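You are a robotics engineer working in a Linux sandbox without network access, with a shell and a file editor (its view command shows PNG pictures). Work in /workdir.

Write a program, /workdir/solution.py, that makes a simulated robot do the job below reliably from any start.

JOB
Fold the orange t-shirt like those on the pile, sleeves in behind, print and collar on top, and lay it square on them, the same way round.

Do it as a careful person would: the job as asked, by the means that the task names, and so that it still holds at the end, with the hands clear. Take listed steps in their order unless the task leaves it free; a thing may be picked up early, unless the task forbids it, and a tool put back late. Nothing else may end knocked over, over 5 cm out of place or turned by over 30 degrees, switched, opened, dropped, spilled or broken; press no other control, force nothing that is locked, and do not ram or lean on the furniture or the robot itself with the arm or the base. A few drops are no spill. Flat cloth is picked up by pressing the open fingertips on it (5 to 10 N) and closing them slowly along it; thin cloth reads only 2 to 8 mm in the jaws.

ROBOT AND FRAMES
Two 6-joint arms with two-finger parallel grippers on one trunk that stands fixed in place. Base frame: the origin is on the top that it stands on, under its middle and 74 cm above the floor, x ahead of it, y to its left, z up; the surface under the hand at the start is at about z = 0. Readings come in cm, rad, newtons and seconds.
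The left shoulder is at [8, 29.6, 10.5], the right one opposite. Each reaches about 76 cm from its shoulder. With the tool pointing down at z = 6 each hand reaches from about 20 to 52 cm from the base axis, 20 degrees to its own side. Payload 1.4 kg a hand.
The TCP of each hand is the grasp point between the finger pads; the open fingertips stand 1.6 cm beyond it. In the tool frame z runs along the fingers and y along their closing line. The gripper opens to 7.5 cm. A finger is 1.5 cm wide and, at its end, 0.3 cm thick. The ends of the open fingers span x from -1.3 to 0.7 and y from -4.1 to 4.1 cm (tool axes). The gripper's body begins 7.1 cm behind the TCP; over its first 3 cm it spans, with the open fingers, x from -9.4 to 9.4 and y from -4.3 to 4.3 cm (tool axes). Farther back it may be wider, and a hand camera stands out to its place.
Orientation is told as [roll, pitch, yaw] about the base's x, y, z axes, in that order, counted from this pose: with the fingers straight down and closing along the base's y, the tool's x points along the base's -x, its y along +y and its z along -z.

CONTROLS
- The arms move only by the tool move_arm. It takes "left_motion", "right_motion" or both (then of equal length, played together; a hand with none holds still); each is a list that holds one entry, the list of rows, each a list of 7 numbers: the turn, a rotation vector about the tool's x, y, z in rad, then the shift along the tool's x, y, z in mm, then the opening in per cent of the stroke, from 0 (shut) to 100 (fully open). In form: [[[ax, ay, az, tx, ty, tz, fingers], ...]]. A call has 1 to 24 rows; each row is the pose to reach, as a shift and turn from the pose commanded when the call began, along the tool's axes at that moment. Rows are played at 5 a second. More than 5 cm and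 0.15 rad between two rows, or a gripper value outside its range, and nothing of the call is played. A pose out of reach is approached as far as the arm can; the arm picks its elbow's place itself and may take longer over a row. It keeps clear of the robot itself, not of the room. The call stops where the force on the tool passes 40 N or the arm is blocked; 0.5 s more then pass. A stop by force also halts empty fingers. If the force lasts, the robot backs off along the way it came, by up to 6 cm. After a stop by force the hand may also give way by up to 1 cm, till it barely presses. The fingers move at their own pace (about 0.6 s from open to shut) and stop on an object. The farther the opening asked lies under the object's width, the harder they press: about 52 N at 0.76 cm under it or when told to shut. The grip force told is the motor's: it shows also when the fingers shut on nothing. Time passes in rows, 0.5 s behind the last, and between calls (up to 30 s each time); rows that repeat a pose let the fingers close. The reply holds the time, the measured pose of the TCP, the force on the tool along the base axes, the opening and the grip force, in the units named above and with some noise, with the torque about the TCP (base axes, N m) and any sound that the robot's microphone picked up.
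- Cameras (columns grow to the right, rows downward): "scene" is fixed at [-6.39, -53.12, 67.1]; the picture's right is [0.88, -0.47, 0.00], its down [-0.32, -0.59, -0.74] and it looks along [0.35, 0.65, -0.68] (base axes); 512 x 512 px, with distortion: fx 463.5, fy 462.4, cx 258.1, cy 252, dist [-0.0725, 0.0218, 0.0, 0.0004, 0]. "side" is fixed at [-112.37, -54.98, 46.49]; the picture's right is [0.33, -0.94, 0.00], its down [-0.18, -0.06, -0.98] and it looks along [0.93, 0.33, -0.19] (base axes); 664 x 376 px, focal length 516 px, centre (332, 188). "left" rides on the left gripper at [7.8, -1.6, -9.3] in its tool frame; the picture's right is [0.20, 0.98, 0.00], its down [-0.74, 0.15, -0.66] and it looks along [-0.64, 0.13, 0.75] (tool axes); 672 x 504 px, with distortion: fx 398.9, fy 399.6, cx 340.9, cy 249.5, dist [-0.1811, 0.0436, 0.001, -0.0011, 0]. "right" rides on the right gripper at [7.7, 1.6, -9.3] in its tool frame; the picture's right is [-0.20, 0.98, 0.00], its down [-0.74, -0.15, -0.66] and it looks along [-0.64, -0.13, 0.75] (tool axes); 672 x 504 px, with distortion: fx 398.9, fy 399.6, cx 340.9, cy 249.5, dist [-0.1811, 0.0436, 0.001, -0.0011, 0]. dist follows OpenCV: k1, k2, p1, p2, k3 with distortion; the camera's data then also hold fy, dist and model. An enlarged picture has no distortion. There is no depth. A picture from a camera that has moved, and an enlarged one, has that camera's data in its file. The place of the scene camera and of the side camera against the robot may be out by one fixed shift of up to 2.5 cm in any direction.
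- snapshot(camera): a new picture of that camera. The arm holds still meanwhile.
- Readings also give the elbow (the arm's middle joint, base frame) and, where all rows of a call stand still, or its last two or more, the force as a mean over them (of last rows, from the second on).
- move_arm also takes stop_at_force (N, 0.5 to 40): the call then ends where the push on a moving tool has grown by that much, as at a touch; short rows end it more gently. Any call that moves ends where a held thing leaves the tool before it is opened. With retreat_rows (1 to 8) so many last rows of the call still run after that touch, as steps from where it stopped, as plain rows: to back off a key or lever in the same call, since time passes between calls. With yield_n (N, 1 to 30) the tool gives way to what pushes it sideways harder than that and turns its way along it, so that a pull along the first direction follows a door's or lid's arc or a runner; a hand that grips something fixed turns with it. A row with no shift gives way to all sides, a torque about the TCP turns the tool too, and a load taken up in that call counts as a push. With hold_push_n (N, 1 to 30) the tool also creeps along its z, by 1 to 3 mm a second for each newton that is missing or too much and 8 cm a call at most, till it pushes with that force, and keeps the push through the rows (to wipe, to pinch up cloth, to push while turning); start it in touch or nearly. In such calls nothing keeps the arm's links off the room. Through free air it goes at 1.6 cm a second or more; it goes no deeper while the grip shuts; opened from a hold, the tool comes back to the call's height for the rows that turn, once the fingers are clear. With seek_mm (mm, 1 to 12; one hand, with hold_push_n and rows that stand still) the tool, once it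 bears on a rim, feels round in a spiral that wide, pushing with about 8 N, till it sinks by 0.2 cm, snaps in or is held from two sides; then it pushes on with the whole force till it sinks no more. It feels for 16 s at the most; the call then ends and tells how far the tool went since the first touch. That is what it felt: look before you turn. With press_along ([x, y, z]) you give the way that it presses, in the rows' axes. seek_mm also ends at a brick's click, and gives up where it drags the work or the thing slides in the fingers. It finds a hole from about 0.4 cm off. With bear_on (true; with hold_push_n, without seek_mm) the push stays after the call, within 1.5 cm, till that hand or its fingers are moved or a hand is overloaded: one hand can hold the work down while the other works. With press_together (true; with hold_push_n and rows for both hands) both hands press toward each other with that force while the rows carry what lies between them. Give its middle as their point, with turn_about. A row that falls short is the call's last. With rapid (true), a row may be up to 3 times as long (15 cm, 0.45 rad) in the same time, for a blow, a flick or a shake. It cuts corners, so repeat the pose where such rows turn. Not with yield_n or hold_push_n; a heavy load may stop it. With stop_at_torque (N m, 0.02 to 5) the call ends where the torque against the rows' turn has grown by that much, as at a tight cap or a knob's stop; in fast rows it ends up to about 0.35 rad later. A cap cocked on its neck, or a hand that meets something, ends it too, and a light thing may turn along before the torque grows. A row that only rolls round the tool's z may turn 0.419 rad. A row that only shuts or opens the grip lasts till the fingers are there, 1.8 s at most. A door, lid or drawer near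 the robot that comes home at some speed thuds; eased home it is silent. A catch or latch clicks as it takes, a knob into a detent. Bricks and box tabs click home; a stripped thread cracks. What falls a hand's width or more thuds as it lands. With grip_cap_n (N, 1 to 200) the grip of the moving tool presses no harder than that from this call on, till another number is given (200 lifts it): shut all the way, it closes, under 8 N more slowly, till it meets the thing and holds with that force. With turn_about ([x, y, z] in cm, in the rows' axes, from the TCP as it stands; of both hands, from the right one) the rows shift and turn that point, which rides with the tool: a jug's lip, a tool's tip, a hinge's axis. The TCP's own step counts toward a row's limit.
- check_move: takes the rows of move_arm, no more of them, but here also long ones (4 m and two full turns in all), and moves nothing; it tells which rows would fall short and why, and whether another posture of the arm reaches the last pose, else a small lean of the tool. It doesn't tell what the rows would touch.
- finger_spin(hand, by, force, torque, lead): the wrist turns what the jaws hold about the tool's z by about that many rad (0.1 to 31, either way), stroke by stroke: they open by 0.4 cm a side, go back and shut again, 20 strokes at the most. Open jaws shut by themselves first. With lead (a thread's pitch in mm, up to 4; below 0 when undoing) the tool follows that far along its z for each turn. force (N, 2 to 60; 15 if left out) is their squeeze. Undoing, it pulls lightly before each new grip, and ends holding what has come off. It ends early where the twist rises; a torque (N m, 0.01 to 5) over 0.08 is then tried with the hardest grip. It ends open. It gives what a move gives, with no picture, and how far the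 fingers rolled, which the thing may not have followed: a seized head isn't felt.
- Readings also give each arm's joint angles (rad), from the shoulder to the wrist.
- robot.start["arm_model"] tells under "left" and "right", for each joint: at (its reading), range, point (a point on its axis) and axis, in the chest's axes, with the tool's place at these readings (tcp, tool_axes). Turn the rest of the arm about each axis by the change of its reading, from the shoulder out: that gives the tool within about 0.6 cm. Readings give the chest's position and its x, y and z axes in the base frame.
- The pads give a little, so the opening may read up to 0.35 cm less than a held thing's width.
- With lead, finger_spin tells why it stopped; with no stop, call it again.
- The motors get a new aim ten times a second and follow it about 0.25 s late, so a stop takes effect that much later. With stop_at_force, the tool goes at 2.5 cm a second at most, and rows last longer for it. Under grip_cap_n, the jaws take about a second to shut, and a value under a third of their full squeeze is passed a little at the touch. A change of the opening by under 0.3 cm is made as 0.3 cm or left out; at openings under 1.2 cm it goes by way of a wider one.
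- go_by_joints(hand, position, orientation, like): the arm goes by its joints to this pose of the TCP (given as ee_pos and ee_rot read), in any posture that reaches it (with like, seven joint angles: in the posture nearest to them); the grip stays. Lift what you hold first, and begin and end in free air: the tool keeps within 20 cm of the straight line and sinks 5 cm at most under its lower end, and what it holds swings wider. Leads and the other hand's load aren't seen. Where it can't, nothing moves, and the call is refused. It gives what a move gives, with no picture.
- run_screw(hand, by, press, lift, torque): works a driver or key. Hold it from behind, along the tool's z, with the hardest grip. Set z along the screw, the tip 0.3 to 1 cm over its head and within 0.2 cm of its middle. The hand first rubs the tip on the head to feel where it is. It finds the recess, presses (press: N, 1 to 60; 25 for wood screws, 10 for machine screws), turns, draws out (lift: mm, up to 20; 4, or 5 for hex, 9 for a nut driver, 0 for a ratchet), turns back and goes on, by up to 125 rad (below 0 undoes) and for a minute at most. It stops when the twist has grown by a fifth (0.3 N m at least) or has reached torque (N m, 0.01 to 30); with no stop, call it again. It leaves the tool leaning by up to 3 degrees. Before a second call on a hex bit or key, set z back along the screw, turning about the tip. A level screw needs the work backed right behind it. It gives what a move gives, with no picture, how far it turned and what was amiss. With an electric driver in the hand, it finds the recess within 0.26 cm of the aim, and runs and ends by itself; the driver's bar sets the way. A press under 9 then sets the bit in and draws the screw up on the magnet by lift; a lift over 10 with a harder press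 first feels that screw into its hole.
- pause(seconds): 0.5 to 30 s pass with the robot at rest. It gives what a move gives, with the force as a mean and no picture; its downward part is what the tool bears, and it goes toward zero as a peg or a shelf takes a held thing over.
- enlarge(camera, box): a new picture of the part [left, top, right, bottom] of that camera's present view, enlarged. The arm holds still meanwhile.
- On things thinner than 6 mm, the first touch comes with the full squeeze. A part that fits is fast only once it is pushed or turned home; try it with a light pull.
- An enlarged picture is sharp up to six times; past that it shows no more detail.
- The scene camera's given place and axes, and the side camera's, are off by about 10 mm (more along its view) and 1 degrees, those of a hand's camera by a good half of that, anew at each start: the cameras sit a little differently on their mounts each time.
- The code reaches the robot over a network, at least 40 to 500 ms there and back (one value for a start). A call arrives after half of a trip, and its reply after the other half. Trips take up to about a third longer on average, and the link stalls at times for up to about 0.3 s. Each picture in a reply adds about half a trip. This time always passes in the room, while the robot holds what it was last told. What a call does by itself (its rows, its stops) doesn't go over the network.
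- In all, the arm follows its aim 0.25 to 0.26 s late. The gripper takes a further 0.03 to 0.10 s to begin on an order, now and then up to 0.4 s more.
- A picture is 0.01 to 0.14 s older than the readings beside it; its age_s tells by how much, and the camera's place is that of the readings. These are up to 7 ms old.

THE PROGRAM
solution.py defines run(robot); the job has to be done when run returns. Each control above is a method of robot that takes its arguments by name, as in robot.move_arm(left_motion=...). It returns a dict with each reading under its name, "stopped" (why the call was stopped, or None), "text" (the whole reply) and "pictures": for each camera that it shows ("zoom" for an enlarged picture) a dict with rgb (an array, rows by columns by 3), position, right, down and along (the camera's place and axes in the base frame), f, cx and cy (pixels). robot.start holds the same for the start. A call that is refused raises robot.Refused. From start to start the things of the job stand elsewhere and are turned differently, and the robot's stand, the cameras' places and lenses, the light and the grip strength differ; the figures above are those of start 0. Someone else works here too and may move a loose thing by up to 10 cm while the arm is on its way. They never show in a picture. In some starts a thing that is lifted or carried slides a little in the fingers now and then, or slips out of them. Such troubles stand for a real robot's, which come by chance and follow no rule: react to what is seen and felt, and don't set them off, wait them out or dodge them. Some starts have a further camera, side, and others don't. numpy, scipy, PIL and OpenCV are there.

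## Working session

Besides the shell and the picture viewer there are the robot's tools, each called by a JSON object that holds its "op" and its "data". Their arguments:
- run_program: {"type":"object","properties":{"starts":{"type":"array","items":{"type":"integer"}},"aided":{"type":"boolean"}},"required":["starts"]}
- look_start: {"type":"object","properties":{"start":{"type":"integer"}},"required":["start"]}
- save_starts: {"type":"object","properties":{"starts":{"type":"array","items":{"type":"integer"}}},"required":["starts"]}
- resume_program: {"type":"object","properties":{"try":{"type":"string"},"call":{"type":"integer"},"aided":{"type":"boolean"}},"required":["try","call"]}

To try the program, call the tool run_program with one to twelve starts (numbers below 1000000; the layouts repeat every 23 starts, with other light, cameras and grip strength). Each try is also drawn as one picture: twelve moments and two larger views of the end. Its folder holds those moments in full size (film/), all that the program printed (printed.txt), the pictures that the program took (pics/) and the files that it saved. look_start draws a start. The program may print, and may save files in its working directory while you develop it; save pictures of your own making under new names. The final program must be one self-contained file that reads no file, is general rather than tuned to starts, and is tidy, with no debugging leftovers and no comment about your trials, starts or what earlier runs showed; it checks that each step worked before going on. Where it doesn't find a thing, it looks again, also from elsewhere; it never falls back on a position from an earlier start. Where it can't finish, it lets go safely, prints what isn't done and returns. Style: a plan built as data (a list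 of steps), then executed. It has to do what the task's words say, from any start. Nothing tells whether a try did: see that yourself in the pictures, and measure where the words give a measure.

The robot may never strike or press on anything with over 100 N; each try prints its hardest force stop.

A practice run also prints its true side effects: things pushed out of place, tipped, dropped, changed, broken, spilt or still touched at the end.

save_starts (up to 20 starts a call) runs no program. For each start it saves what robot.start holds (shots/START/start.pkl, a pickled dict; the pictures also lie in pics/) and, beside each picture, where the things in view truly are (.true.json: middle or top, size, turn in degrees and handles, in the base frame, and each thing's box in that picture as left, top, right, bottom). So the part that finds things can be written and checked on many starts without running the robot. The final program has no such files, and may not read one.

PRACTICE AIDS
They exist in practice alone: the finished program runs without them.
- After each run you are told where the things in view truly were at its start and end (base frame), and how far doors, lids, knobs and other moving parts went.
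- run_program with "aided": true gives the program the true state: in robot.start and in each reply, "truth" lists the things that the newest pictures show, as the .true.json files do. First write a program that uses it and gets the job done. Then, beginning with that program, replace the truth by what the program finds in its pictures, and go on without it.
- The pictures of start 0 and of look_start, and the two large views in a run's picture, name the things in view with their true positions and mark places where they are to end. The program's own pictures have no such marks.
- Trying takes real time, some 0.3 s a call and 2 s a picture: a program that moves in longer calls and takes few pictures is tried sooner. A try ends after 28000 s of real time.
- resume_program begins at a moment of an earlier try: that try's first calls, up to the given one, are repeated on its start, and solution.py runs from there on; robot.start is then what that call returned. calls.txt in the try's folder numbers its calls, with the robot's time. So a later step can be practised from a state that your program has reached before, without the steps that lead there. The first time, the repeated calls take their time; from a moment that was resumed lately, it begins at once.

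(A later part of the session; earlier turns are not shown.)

```bash
cd /workdir && wc -l src/p*.py && cat src/p1_body.py src/p2_motion.py
```

```text
   174 src/p1_body.py
   282 src/p2_motion.py
   121 src/p3_pictures.py
   135 src/p4_survey.py
   362 src/p5_eyes.py
   182 src/p6_shape.py
   245 src/p7_grip.py
   119 src/p8_moves.py
   104 src/p9_places.py
   274 src/pa_steps.py
    56 src/pb_plan.py
  2054 total
"""Unfold a crumpled t-shirt, fold it like those on the pile and lay it on them."""
import collections
import contextlib
import copy
import itertools

import cv2
import numpy as np
from scipy import linalg, ndimage, optimize
from scipy.spatial.transform import Rotation

# ---------------------------------------------------------------- the robot's body
# Lengths are in cm, angles in rad. Joints: yaw, shoulder, elbow, wrist pitch, wrist yaw, roll.

HANDS = ("left", "right")
OTHER = {"left": "right", "right": "left"}
SIDE = {"left": 1.0, "right": -1.0}
ARM_BASE = {hand: np.array([6.0, 30.0 * SIDE[hand]]) for hand in HANDS}
SHOULDER_OUT, SHOULDER_UP = 2.0, 10.5
UPPER_ARM, FOREARM, WRIST_LINK, FOREARM_BEND = 26.4, 25.22, 7.39, 0.2398
WRIST_IN_TOOL = np.array([-4.4, 0.0, -16.63])
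JOINT_LOW = {"left": np.array([-3.019, -1.536, 0.035, -1.536, -1.45, -2.059]),
             "right": np.array([-2.583, -1.536, 0.035, -1.536, -1.45, -2.059])}
JOINT_HIGH = {"left": np.array([2.583, 2.059, 3.054, 1.536, 1.45, 2.059]),
              "right": np.array([3.019, 2.059, 3.054, 1.536, 1.45, 2.059])}
JOINT_STIFFNESS = np.array([80.0, 80.0, 80.0, 10.0, 10.0, 10.0])
JOINT_FRICTION = np.array([0.006, 0.008, 0.015, 0.014, 0.019, 0.022])
JOINT_DROOP = np.array([0.0, 0.006, -0.002, -0.003, 0.0, 0.0])
STROKE, FINGER_BEYOND = 7.5, 1.6
TOOL_DOWN = np.diag([-1.0, 1.0, -1.0])
UP = np.array([0.0, 0.0, 1.0])

# Balls that cover the hand: centre in the tool's axes, radius, share of the opening added to y.
HAND_BALLS = np.array([
    [-0.3, 0.3, 0.6, 1.0, 0.5], [-0.3, -0.3, 0.6, 1.0, -0.5],
    [-1.5, 1.0, -2.5, 1.8, 0.5], [-1.5, -1.0, -2.5, 1.8, -0.5],
    [-3.2, 1.3, -6.0, 2.6, 0.5], [-3.2, -1.3, -6.0, 2.6, -0.5],
    [-4.4, 0.0, -9.5, 4.8, 0.0], [-4.4, 0.0, -13.0, 3.5, 0.0], [-4.4, 0.0, -16.6, 3.8, 0.0],
    [-8.0, 1.4, -7.0, 2.1, 0.5], [-8.0, -1.4, -7.0, 2.1, -0.5],
    [8.8, 0.0, -10.6, 3.4, 0.0], [3.0, 0.0, -11.3, 2.0, 0.0]])
WRIST_BALL = 8
# Balls that cover the wrist link, the forearm and the upper arm: centre in the link's axes, radius.
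LINK_BALLS = [np.array([[-6.3, 0.0, 7.1, 4.1]]),
              np.array([[0.0, 0.0, 25.2, 5.1], [-1.5, 0.0, 19.6, 4.0], [-3.0, 0.0, 13.0, 4.1],
                        [-4.0, 3.5, 3.9, 5.1], [-4.0, -3.5, 3.9, 5.1]]),
              np.array([[0.5, 0.0, 25.7, 5.8], [0.0, 0.0, 18.5, 4.7], [0.0, 0.0, 9.0, 4.4], [0.0, 0.0, 0.0, 5.6]])]
RADII = np.concatenate([balls[:, 3] for balls in [HAND_BALLS] + LINK_BALLS] + [[6.0]])
TRUNK_BALLS = np.array([[0, 0, 2, 5.6], [0, 0, 7, 4.8]]
                       + [[-0.37 * (z - 8), 0, z, 2.8] for z in range(12, 60, 4)]
                       + [[-19, 0, 62, 4.0], [-15, 0, 70, 8.0]], float)
STAND_BALLS = np.concatenate([TRUNK_BALLS, [[6, y, 1, 4.2] for y in (-39, -21, 21, 39)]])


def unit(v):
    return v / np.linalg.norm(v, axis=-1, keepdims=True)


def heading(angle):
    return np.stack([np.cos(angle), np.sin(angle)], -1)


def bearing(v):
    return np.arctan2(v[..., 1], v[..., 0])


def wrap(angle):
    return (angle + np.pi) % (2 * np.pi) - np.pi


def cross(first, second):
    return first[..., 0] * second[..., 1] - first[..., 1] * second[..., 0]


def soft_excess(value, width):
    return width * np.logaddexp(0, value / width)


def at_height(xy, z):
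    xy = np.asarray(xy, float)[..., :2]
    return np.concatenate([xy, np.broadcast_to(z, xy.shape[:-1])[..., None]], -1)


def spin(axis, angle):
    """Rotation matrices about the x, y or z axis (0, 1, 2) for any array of angles."""
    angle = np.asarray(angle, float)
    i, j = (axis + 1) % 3, (axis + 2) % 3
    matrix = np.zeros(angle.shape + (3, 3))
    matrix[..., axis, axis] = 1.0
    matrix[..., i, i] = matrix[..., j, j] = np.cos(angle)
    matrix[..., j, i] = np.sin(angle)
    matrix[..., i, j] = -np.sin(angle)
    return matrix


def angle_between(first, second):
    return np.arccos(np.clip(((first * second).sum((-1, -2)) - 1) / 2, -1, 1))


def joints_for(hand, position, axes):
    """The joint angles for a tool pose, and how far they stay from their limits."""
    wrist = np.asarray(position, float) + axes @ WRIST_IN_TOOL
    out = wrist[..., :2] - ARM_BASE[hand]
    yaw = bearing(out)
    local = spin(2, -yaw) @ axes
    pitch = np.arctan2(local[..., 0, 2], local[..., 2, 2]) % (2 * np.pi)
    swing = np.arcsin(np.clip(local[..., 1, 2], -1, 1))
    across = local[..., 0, :] * np.cos(pitch)[..., None] - local[..., 2, :] * np.sin(pitch)[..., None]
    roll = np.arctan2(-across[..., 1], across[..., 0])
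    ahead = np.linalg.norm(out, axis=-1) - SHOULDER_OUT - WRIST_LINK * np.sin(pitch)
    above = wrist[..., 2] - SHOULDER_UP - WRIST_LINK * np.cos(pitch)
    stretch = (ahead ** 2 + above ** 2 - UPPER_ARM ** 2 - FOREARM ** 2) / (2 * UPPER_ARM * FOREARM)
    bend = np.arccos(np.clip(stretch, -1, 1))
    shoulder = np.arctan2(ahead, above) - np.arctan2(FOREARM * np.sin(bend),
                                                     UPPER_ARM + FOREARM * np.cos(bend))
    elbow = bend + FOREARM_BEND
    joints = np.stack([yaw, shoulder, elbow, pitch - shoulder - elbow, swing, roll], -1)
    slack = np.minimum(joints - JOINT_LOW[hand], JOINT_HIGH[hand] - joints).min(-1)
    return joints, np.minimum(slack, 0.96 - stretch)


def arm_points(hand, joints):
    """The shoulder, the elbow and both wrist joints."""
    outward = at_height(heading(joints[..., 0]), 0.0)

    def along(pitch):
        return outward * np.sin(pitch)[..., None] + UP * np.cos(pitch)[..., None]

    pitches = np.cumsum(joints[..., 1:4], -1)
    shoulder = at_height(ARM_BASE[hand], SHOULDER_UP) + SHOULDER_OUT * outward
    elbow = shoulder + UPPER_ARM * along(pitches[..., 0])
    knuckle = elbow + FOREARM * along(pitches[..., 1] - FOREARM_BEND)
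    return shoulder, elbow, knuckle, knuckle + WRIST_LINK * along(pitches[..., 2])


def pose_of(hand, joints):
    """The tool's position and axes for joint angles."""
    axes = (spin(2, joints[..., 0]) @ spin(1, joints[..., 1:4].sum(-1))
            @ spin(0, -joints[..., 4]) @ spin(2, joints[..., 5]))
    return arm_points(hand, joints)[3] - axes @ WRIST_IN_TOOL, axes


def tip_of(hand, joints):
    """The place between the fingertips, and the tool's axes."""
    position, axes = pose_of(hand, joints)
    return position + FINGER_BEYOND * axes[..., 2], axes


def balls_of(hand, joints, opening=STROKE):
    """The centres of the balls (see RADII) that cover the hand and the arm."""
    position, axes = pose_of(hand, joints)
    local = HAND_BALLS[:, :3] + np.multiply.outer(opening, np.outer(HAND_BALLS[:, 4], [0, 1, 0]))
    balls = [position[..., None, :] + local @ np.swapaxes(axes, -1, -2)]
    roots, yaw = arm_points(hand, joints), spin(2, joints[..., 0])
    for link, local in zip((2, 1, 0), LINK_BALLS):
        axes = yaw @ spin(1, joints[..., 1:link + 2].sum(-1))
        balls.append(roots[link][..., None, :] + local[:, :3] @ np.swapaxes(axes, -1, -2))
    return np.concatenate(balls + [0 * position[..., None, :] + at_height(ARM_BASE[hand], 3.0)], -2)


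def gaps(balls, radii, others, other_radii):
    """How far each ball is from the nearest of some others."""
    square = ((balls ** 2).sum(-1)[..., :, None] + (others ** 2).sum(-1)[..., None, :]
              - 2 * balls @ np.swapaxes(others, -1, -2))
    return (np.sqrt(np.abs(square)) - other_radii).min(-1) - radii


def gap(balls, radii, others, other_radii):
    return gaps(balls, radii, others, other_radii).min(-1)


def push_offset(hand, joints, force):
    """How far the soft joints have to be commanded past their place to push with a force (N)."""
    steps = pose_of(hand, joints + 1e-4 * np.eye(6))[0] - pose_of(hand, joints)[0]
    return steps @ force / 1e-4 / 100 / JOINT_STIFFNESS


# ---------------------------------------------------------------- moving

class Failure(Exception):
    """A step did not work."""


class NoWay(Failure):
    """The arms cannot get somewhere, and have not moved."""


class Room:
    """What the arms have to keep clear of: the table, the wall and the pile."""

    def __init__(self):
        self.walls = []
        self.edges = []
        self.pile = None

    def wall_distance(self, points):
        distance = np.full(np.shape(points)[:-1], 99.0)
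        for normal, offset in self.walls:
            distance = np.minimum(distance, offset - points[..., :2] @ normal)
        return distance

    def clearance(self, points):
        """How far points on the table are from the wall, the edges and what stands on it."""
        distances = [self.wall_distance(points), np.linalg.norm(points, axis=-1) - 5.5]
        distances += [offset + 2.0 - points @ normal for normal, offset in self.edges]
        distances += [np.linalg.norm(points - base, axis=-1) - 5.0 for base in ARM_BASE.values()]
        if self.pile:
            distances.append(self.pile.distance(points))
        return np.minimum.reduce(distances)

    def overlap(self, points):
        """The cost of cloth that lies on these points, for reaching near or into things."""
        excess = np.maximum(3.0 - self.clearance(points), 0) ** 2
        return 0.5 * excess.max(-1) + excess.mean(-1)

    def strain(self, hand, points, heights=0.0):
        """The cost of points that lie outside a hand's easy reach; at no height, for a pinch."""
        out = points - ARM_BASE[hand]
        reach = np.linalg.norm(out, axis=-1)
        near, far = (np.interp(heights, [0, 1, 28, 50, 62], limits) for limits in ([18, 14, 20, 24, 26], [50, 70, 72, 66, 56]))
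        share = np.clip(-out @ ARM_BASE[hand] / (reach ** 2 + 1), 0, 1)
        excesses = [near - reach, reach - far, 8 - self.wall_distance(points),
                    11 - np.linalg.norm(ARM_BASE[hand] + share[..., None] * out, axis=-1),
                    22 - np.linalg.norm(points - ARM_BASE[OTHER[hand]], axis=-1), 4 - points[..., 0] - 0.5 * np.abs(points[..., 1]),
                    6 - self.pile.distance(points) - 3 * np.array(heights)]
        excesses += [3 - offset + points @ normal - 3 * np.array(heights) for normal, offset in self.edges]
        return sum(soft_excess(excess, 1.5) ** 2 for excess in excesses) / 3

    def awkwardness(self, left, right, heights=0.0):
        """The strain on both hands, and how near the arms come to crossing, summed along two tracks."""
        apart = np.maximum(cross(unit(right - ARM_BASE["right"]), left - right),
                           cross(unit(left - ARM_BASE["left"]), left - right))
        return (self.strain("left", left, heights) + self.strain("right", right, heights)
                + soft_excess(11 - apart, 1.5) ** 2 / 3).sum(-1)

    def leeway(self, balls, floor=-9.0):
        """By how many cm the parts of an arm could still come nearer to things."""
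        hand, fingers = slice(0, len(HAND_BALLS)), 4
        heights = balls[..., 2] - RADII
        if self.pile:
            heights = heights - self.pile.top * np.clip(1.5 - self.pile.distance(balls[..., :2]) / RADII, 0, 1)
        outward = unit(balls[..., -2, :2] - balls[..., -1, :2])
        other_shoulder = balls[..., -1:, :] * [1, -1, 1] + np.outer([5.0, 13.0], UP)
        return np.concatenate([
            (self.wall_distance(balls) - RADII)[..., :-2] - 2.5,
            gaps(balls[..., :-3, :], RADII[:-3], STAND_BALLS[:, :3], STAND_BALLS[:, 3]) - 2.0,
            gaps(balls[..., :-6, :], RADII[:-6], other_shoulder, 7.5) - 2.5,
            gaps(balls[..., hand, :], RADII[hand], balls[..., -5:, :], RADII[-5:]) - 2.0,
            heights[..., fingers:-1] - 1.5, (heights[..., hand].min(-1) - floor)[..., None],
            ((balls[..., WRIST_BALL, :2] - balls[..., -1, :2]) * outward).sum(-1, keepdims=True) - 7.0], -1)

    def crowding(self, balls, floor=-9.0, margin=0.0):
        """By how many cm an arm comes nearer to things than it should."""
        return np.maximum(margin - self.leeway(balls, floor).min(-1), 0)


def arms_crowding(balls, others, margin=0.0):
    return np.maximum(2.0 + margin - gap(balls, RADII, others, RADII), 0)


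def passable(crowding, limit):
    """Whether a way is nowhere more crowded than a limit, or than its ends are."""
    return crowding.max() <= max(limit, crowding[0] + 0.3, min(crowding[-1], limit + 0.8) + 0.3)


TRAVEL_HEIGHT, TRAVEL_SPEED = 11.0, 28.0
TRAVEL_WEIGHTS = np.array([1.5, 1.2, 1.0, 0.8, 0.8, 0.7])
TRIM_GAIN = np.array([1.0, 1.1, 0.85, 0.6, 1.1, 1.0])
DRAWN_IN = np.array([-0.7, 1.9, 1.2, 0.0])
PARKINGS = np.array([[yaw, *bends, 0.0, 0.0] for yaw in np.arange(-2.2, 2.3, 0.2)
                     for bends in ((-0.3, 1.6, 1.3), (-0.7, 1.9, 1.3), (-0.6, 1.3, 1.2))])


class Arms:
    """Plans the arms' ways in joint angles and plays them as rows."""

    def __init__(self, robot, room):
        self.robot, self.room = robot, room
        self.reading = robot.start
        self.random = np.random.default_rng(0)
        self.command, self.joints, self.lead, self.bias = {}, {}, {}, {}
        self.misread = dict.fromkeys(HANDS, np.zeros(6))
        self.opening = {hand: self.width(hand) if self.reading[hand + "_finger_force"] < 5 else 0.0
                        for hand in HANDS}
        for hand in HANDS:
            self.take_over(hand)

    def width(self, hand):
        return self.reading[hand + "_width"]

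    def read_pose(self, hand):
        turn = Rotation.from_euler("xyz", self.reading[hand + "_ee_rot"]).as_matrix()
        return np.array(self.reading[hand + "_ee_pos"]), turn @ TOOL_DOWN

    def measured_joints(self, hand):
        return joints_for(hand, *self.read_pose(hand))[0] + self.misread[hand]

    def measured(self, hand):
        return tip_of(hand, self.measured_joints(hand))

    def pose(self, hand):
        return tip_of(hand, self.joints[hand])

    def balls(self, hand):
        return balls_of(hand, self.joints[hand], self.opening[hand])

    def take_over(self, hand):
        """Go on from the measured pose, as the robot does at the start and after a stop."""
        self.command[hand] = self.read_pose(hand)
        self.joints[hand] = self.measured_joints(hand)
        self.lead[hand], self.bias[hand] = np.zeros(6), np.zeros(6)

    def play(self, ways, speed=20.0, openings=None, rest=0, rows=1, **options):
        """Go through lists of joint angles together, at one speed (cm/s) or at one for each leg."""
        openings = openings or {}
        legs = max([len(way) for way in ways.values()] + [1])
        ways = {hand: np.array([self.joints[hand]] + list(ways.get(hand, [self.joints[hand]] * legs)))
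                for hand in HANDS if hand in ways or hand in openings}
        fine = np.linspace(0, legs, 12 * legs + 1)

        def between(way, places):
            return np.stack([np.interp(places, np.arange(legs + 1), angles) for angles in way.T], -1)

        effort, speed = np.full(len(fine) - 1, 1e-6), np.repeat(np.broadcast_to(speed, legs), 12)
        for hand, way in ways.items():
            positions, axes = pose_of(hand, between(way, fine))
            effort = np.maximum.reduce([effort,
                                        np.linalg.norm(np.diff(positions, axis=0), axis=1) * 5 / speed,
                                        angle_between(axes[1:], axes[:-1]) / np.clip(speed / 110, 0.1, 0.3)])
        clock = np.concatenate([[0], np.cumsum(effort)])
        count = max(int(np.ceil(clock[-1])), rows)
        places = np.interp(np.linspace(0, clock[-1], count + 1)[1:], clock, fine)
        places = np.concatenate([places, [legs] * rest])
        shares = np.minimum(np.arange(1, count + rest + 1) / count, 1)
        self.send({hand: between(way, places) for hand, way in ways.items()},
                  {hand: self.opening[hand] + shares * (openings.get(hand, self.opening[hand])
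                                                        - self.opening[hand]) for hand in ways}, **options)

    def send(self, joint_rows, opening_rows, **options):
        """Play rows of joint angles, each aimed ahead by what the joints' friction holds back."""
        for first in range(0, len(next(iter(joint_rows.values()))), 24):
            motions, rapid = {}, False
            for hand in joint_rows:
                origin, frame = self.command[hand]
                rows = []
                for joints, opening in zip(joint_rows[hand][first:first + 24],
                                           opening_rows[hand][first:first + 24]):
                    self.lead[hand] = np.clip(self.lead[hand] + 1.5 * (joints - self.joints[hand]),
                                              -JOINT_FRICTION, JOINT_FRICTION)
                    aim = np.clip(joints + self.lead[hand] + self.bias[hand] + JOINT_DROOP - self.misread[hand],
                                  JOINT_LOW[hand] + 0.02, JOINT_HIGH[hand] - 0.02)
                    position, axes = pose_of(hand, aim)
                    rapid |= bool(np.linalg.norm(position - self.command[hand][0]) > 4.8
                                  or angle_between(axes, self.command[hand][1]) > 0.145)
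                    self.joints[hand], self.opening[hand] = joints, float(opening)
                    self.command[hand] = position, axes
                    rows.append([*Rotation.from_matrix(frame.T @ axes).as_rotvec().tolist(),
                                 *(10 * frame.T @ (position - origin)).tolist(),
                                 float(np.clip(100 * opening / STROKE, 0, 100))])
                motions[hand + "_motion"] = [rows]
            self.reading = self.robot.move_arm(**motions, **options, **({"rapid": True} if rapid else {}))
            if self.reading["stopped"] or "out of reach" in self.reading["text"]:
                reason = self.reading["stopped"] or "a pose was out of reach"
                for hand in joint_rows:
                    self.settle(hand)
                raise Failure(reason)

    def settle(self, hand):
        """After a call that ended early, command the pose that the hand is in, with the elbow bent upward."""
        position, like = self.read_pose(hand)[0], np.array(self.reading[hand + "_joint angles"])
        joints = joints_for(hand, *self.read_pose(hand))[0]
        if like[3] < 0.45:
            like[[1, 3, 4]] = joints[1:4] = joints[1:4] + (0.8 - joints[2]) * np.array([-0.5, 1.0, -0.5])
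            position = pose_of(hand, joints)[0]
        with contextlib.suppress(self.robot.Refused):
            self.reading = self.robot.go_by_joints(hand=hand, position=position.tolist(), like=like.tolist(),
                                                   orientation=list(self.reading[hand + "_ee_rot"]))
        self.take_over(hand, joints)

    def trim(self, hands, tolerance=0.3):
        """Take out what the soft joints have stayed short of their aim."""
        hands = [hand for hand in hands
                 if np.linalg.norm(self.measured(hand)[0] - self.pose(hand)[0]) > tolerance]
        for hand in hands:
            error = np.clip(self.joints[hand] - self.measured_joints(hand), -0.08, 0.08)
            self.bias[hand] = self.bias[hand] + TRIM_GAIN * error
            self.lead[hand] = np.where(error * np.sign(self.lead[hand]) < -0.006,
                                       -0.4 * self.lead[hand], self.lead[hand])
        if hands:
            self.play({hand: [self.joints[hand]] for hand in hands})

    def curves(self, hand, start, goal, opening, spread):
        """Smooth ways to joint angles that keep clear of the room, as (cost, way, balls), the best first."""
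        share = np.linspace(0, 1, 33)[:, None]
        guides = np.tile(start + np.array([[1 / 3], [2 / 3]]) * (goal - start), (150, 1, 1))
        guides[1::3, :, 1:5] += self.random.uniform(0.3, 1.5, (50, 1, 1)) * (DRAWN_IN - guides[1::3, :, 1:5])
        noise = self.random.normal(size=(150, 1, 6)) + 0.6 * self.random.normal(size=(150, 2, 6))
        guides += noise * np.linspace(0, spread, 150)[:, None, None]
        ways = ((1 - share) ** 3 * start + share ** 3 * goal
                + 3 * share * (1 - share) * ((1 - share) * guides[:, :1] + share * guides[:, 1:]))
        ways = np.clip(ways, np.minimum.reduce([JOINT_LOW[hand] + [0.1, 0.1, 0.5, 0.1, 0.1, 0.1], start, goal]),
                       np.maximum.reduce([JOINT_HIGH[hand] - 0.1, start, goal]))
        balls = balls_of(hand, ways, np.linspace(self.opening[hand], opening, len(share)))
        tips = balls[..., :2, :].mean(-2)
        low = np.minimum.reduce([end[2] - 2.0 + 0.7 * np.linalg.norm((tips - end)[..., :2], axis=-1)
                                 for end in tips[0, [0, -1]]])
        crowding = self.room.crowding(balls, np.minimum(TRAVEL_HEIGHT, low) - 2.0, 2.0)
        cost = np.linalg.norm(np.diff(ways, axis=1) * TRAVEL_WEIGHTS, axis=-1).sum(-1) + 0.3 * crowding.sum(-1)
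        return [(cost[i], ways[i], balls[i]) for i in np.argsort(cost) if passable(crowding[i], 2.3)]

    def ways_between(self, starts, goals, openings):
        """Ways to joint angles for one or both arms at once that clear the room and each other, if there are any."""
        for spread in (0.7, 1.2, 1.8):
            choices = [self.curves(hand, starts[hand], goals[hand], openings[hand], spread)[:150 if len(goals) == 1 else 12]
                       if hand in goals else [(0.0, None, balls_of(hand, starts[hand], min(self.opening[hand], openings[hand])))]
                       for hand in HANDS]
            pairs = [(left, right, arms_crowding(left[2], right[2], 2.0)) for left, right in itertools.product(*choices)]
            pairs = [pair for pair in pairs if passable(pair[2], 2.0)]
            if pairs:
                pair = min(pairs, key=lambda pair: pair[0][0] + pair[1][0] + 0.3 * pair[2].sum())
                return {hand: way[1][1:] for hand, way in zip(HANDS, pair) if hand in goals}
        return None

    def parking(self, hand, balls, radii):
        """A drawn-back posture that keeps away from balls that stand for the other arm's work."""
        balls, radii = balls.reshape(-1, 3), np.broadcast_to(radii, balls.shape[:-1]).ravel()
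        postures = np.concatenate([PARKINGS, [self.joints[hand]]])
        turned_in = np.c_[np.full(len(postures), -0.6 * SIDE[hand]), postures[:, 1:]]
        swept = balls_of(hand, np.linspace(postures, turned_in, 9))
        cost = (3.0 * self.room.crowding(swept, 10.0, 2.0).max(0) + 9.0 * (SIDE[hand] * postures[:, 0] < -1.5)
                + np.linalg.norm(np.maximum(11.0 - gaps(swept[0], RADII, balls, radii)[:, :-2], 0), axis=1)
                + np.linalg.norm((postures - self.joints[hand]) * TRAVEL_WEIGHTS, axis=1))
        return postures[cost.argmin()]

    def detours(self, goals):
        """Series of stages that lead to the goals: at once, one arm after the other, or by way of parking."""
        yield [goals]
        parked = {hand: {hand: self.parking(hand, balls_of(other, np.linspace(self.joints[other], goals[other], 5)), RADII)}
                  for hand, other in OTHER.items()}
        for count in range(3):
            for first, second in OTHER.items():
                for waiting in itertools.permutations((second, first)[:count]):
                    yield [parked[hand] for hand in waiting] + [{first: goals[first]}, {second: goals[second]}]

    def travel(self, goals, openings):
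        """Move both arms to joint angles through free air."""
        openings = {**self.opening, **openings}
        for stages in self.detours(goals):
            starts, legs = dict(self.joints), []
            for stage in stages:
                legs.append(all(legs) and self.ways_between(starts, stage, openings))
                starts.update(stage)
            if all(legs):
                for leg in legs:
                    self.play(leg, TRAVEL_SPEED, {hand: openings[hand] for hand in leg})
                return
        raise NoWay("there is no clear way for the arms")
```

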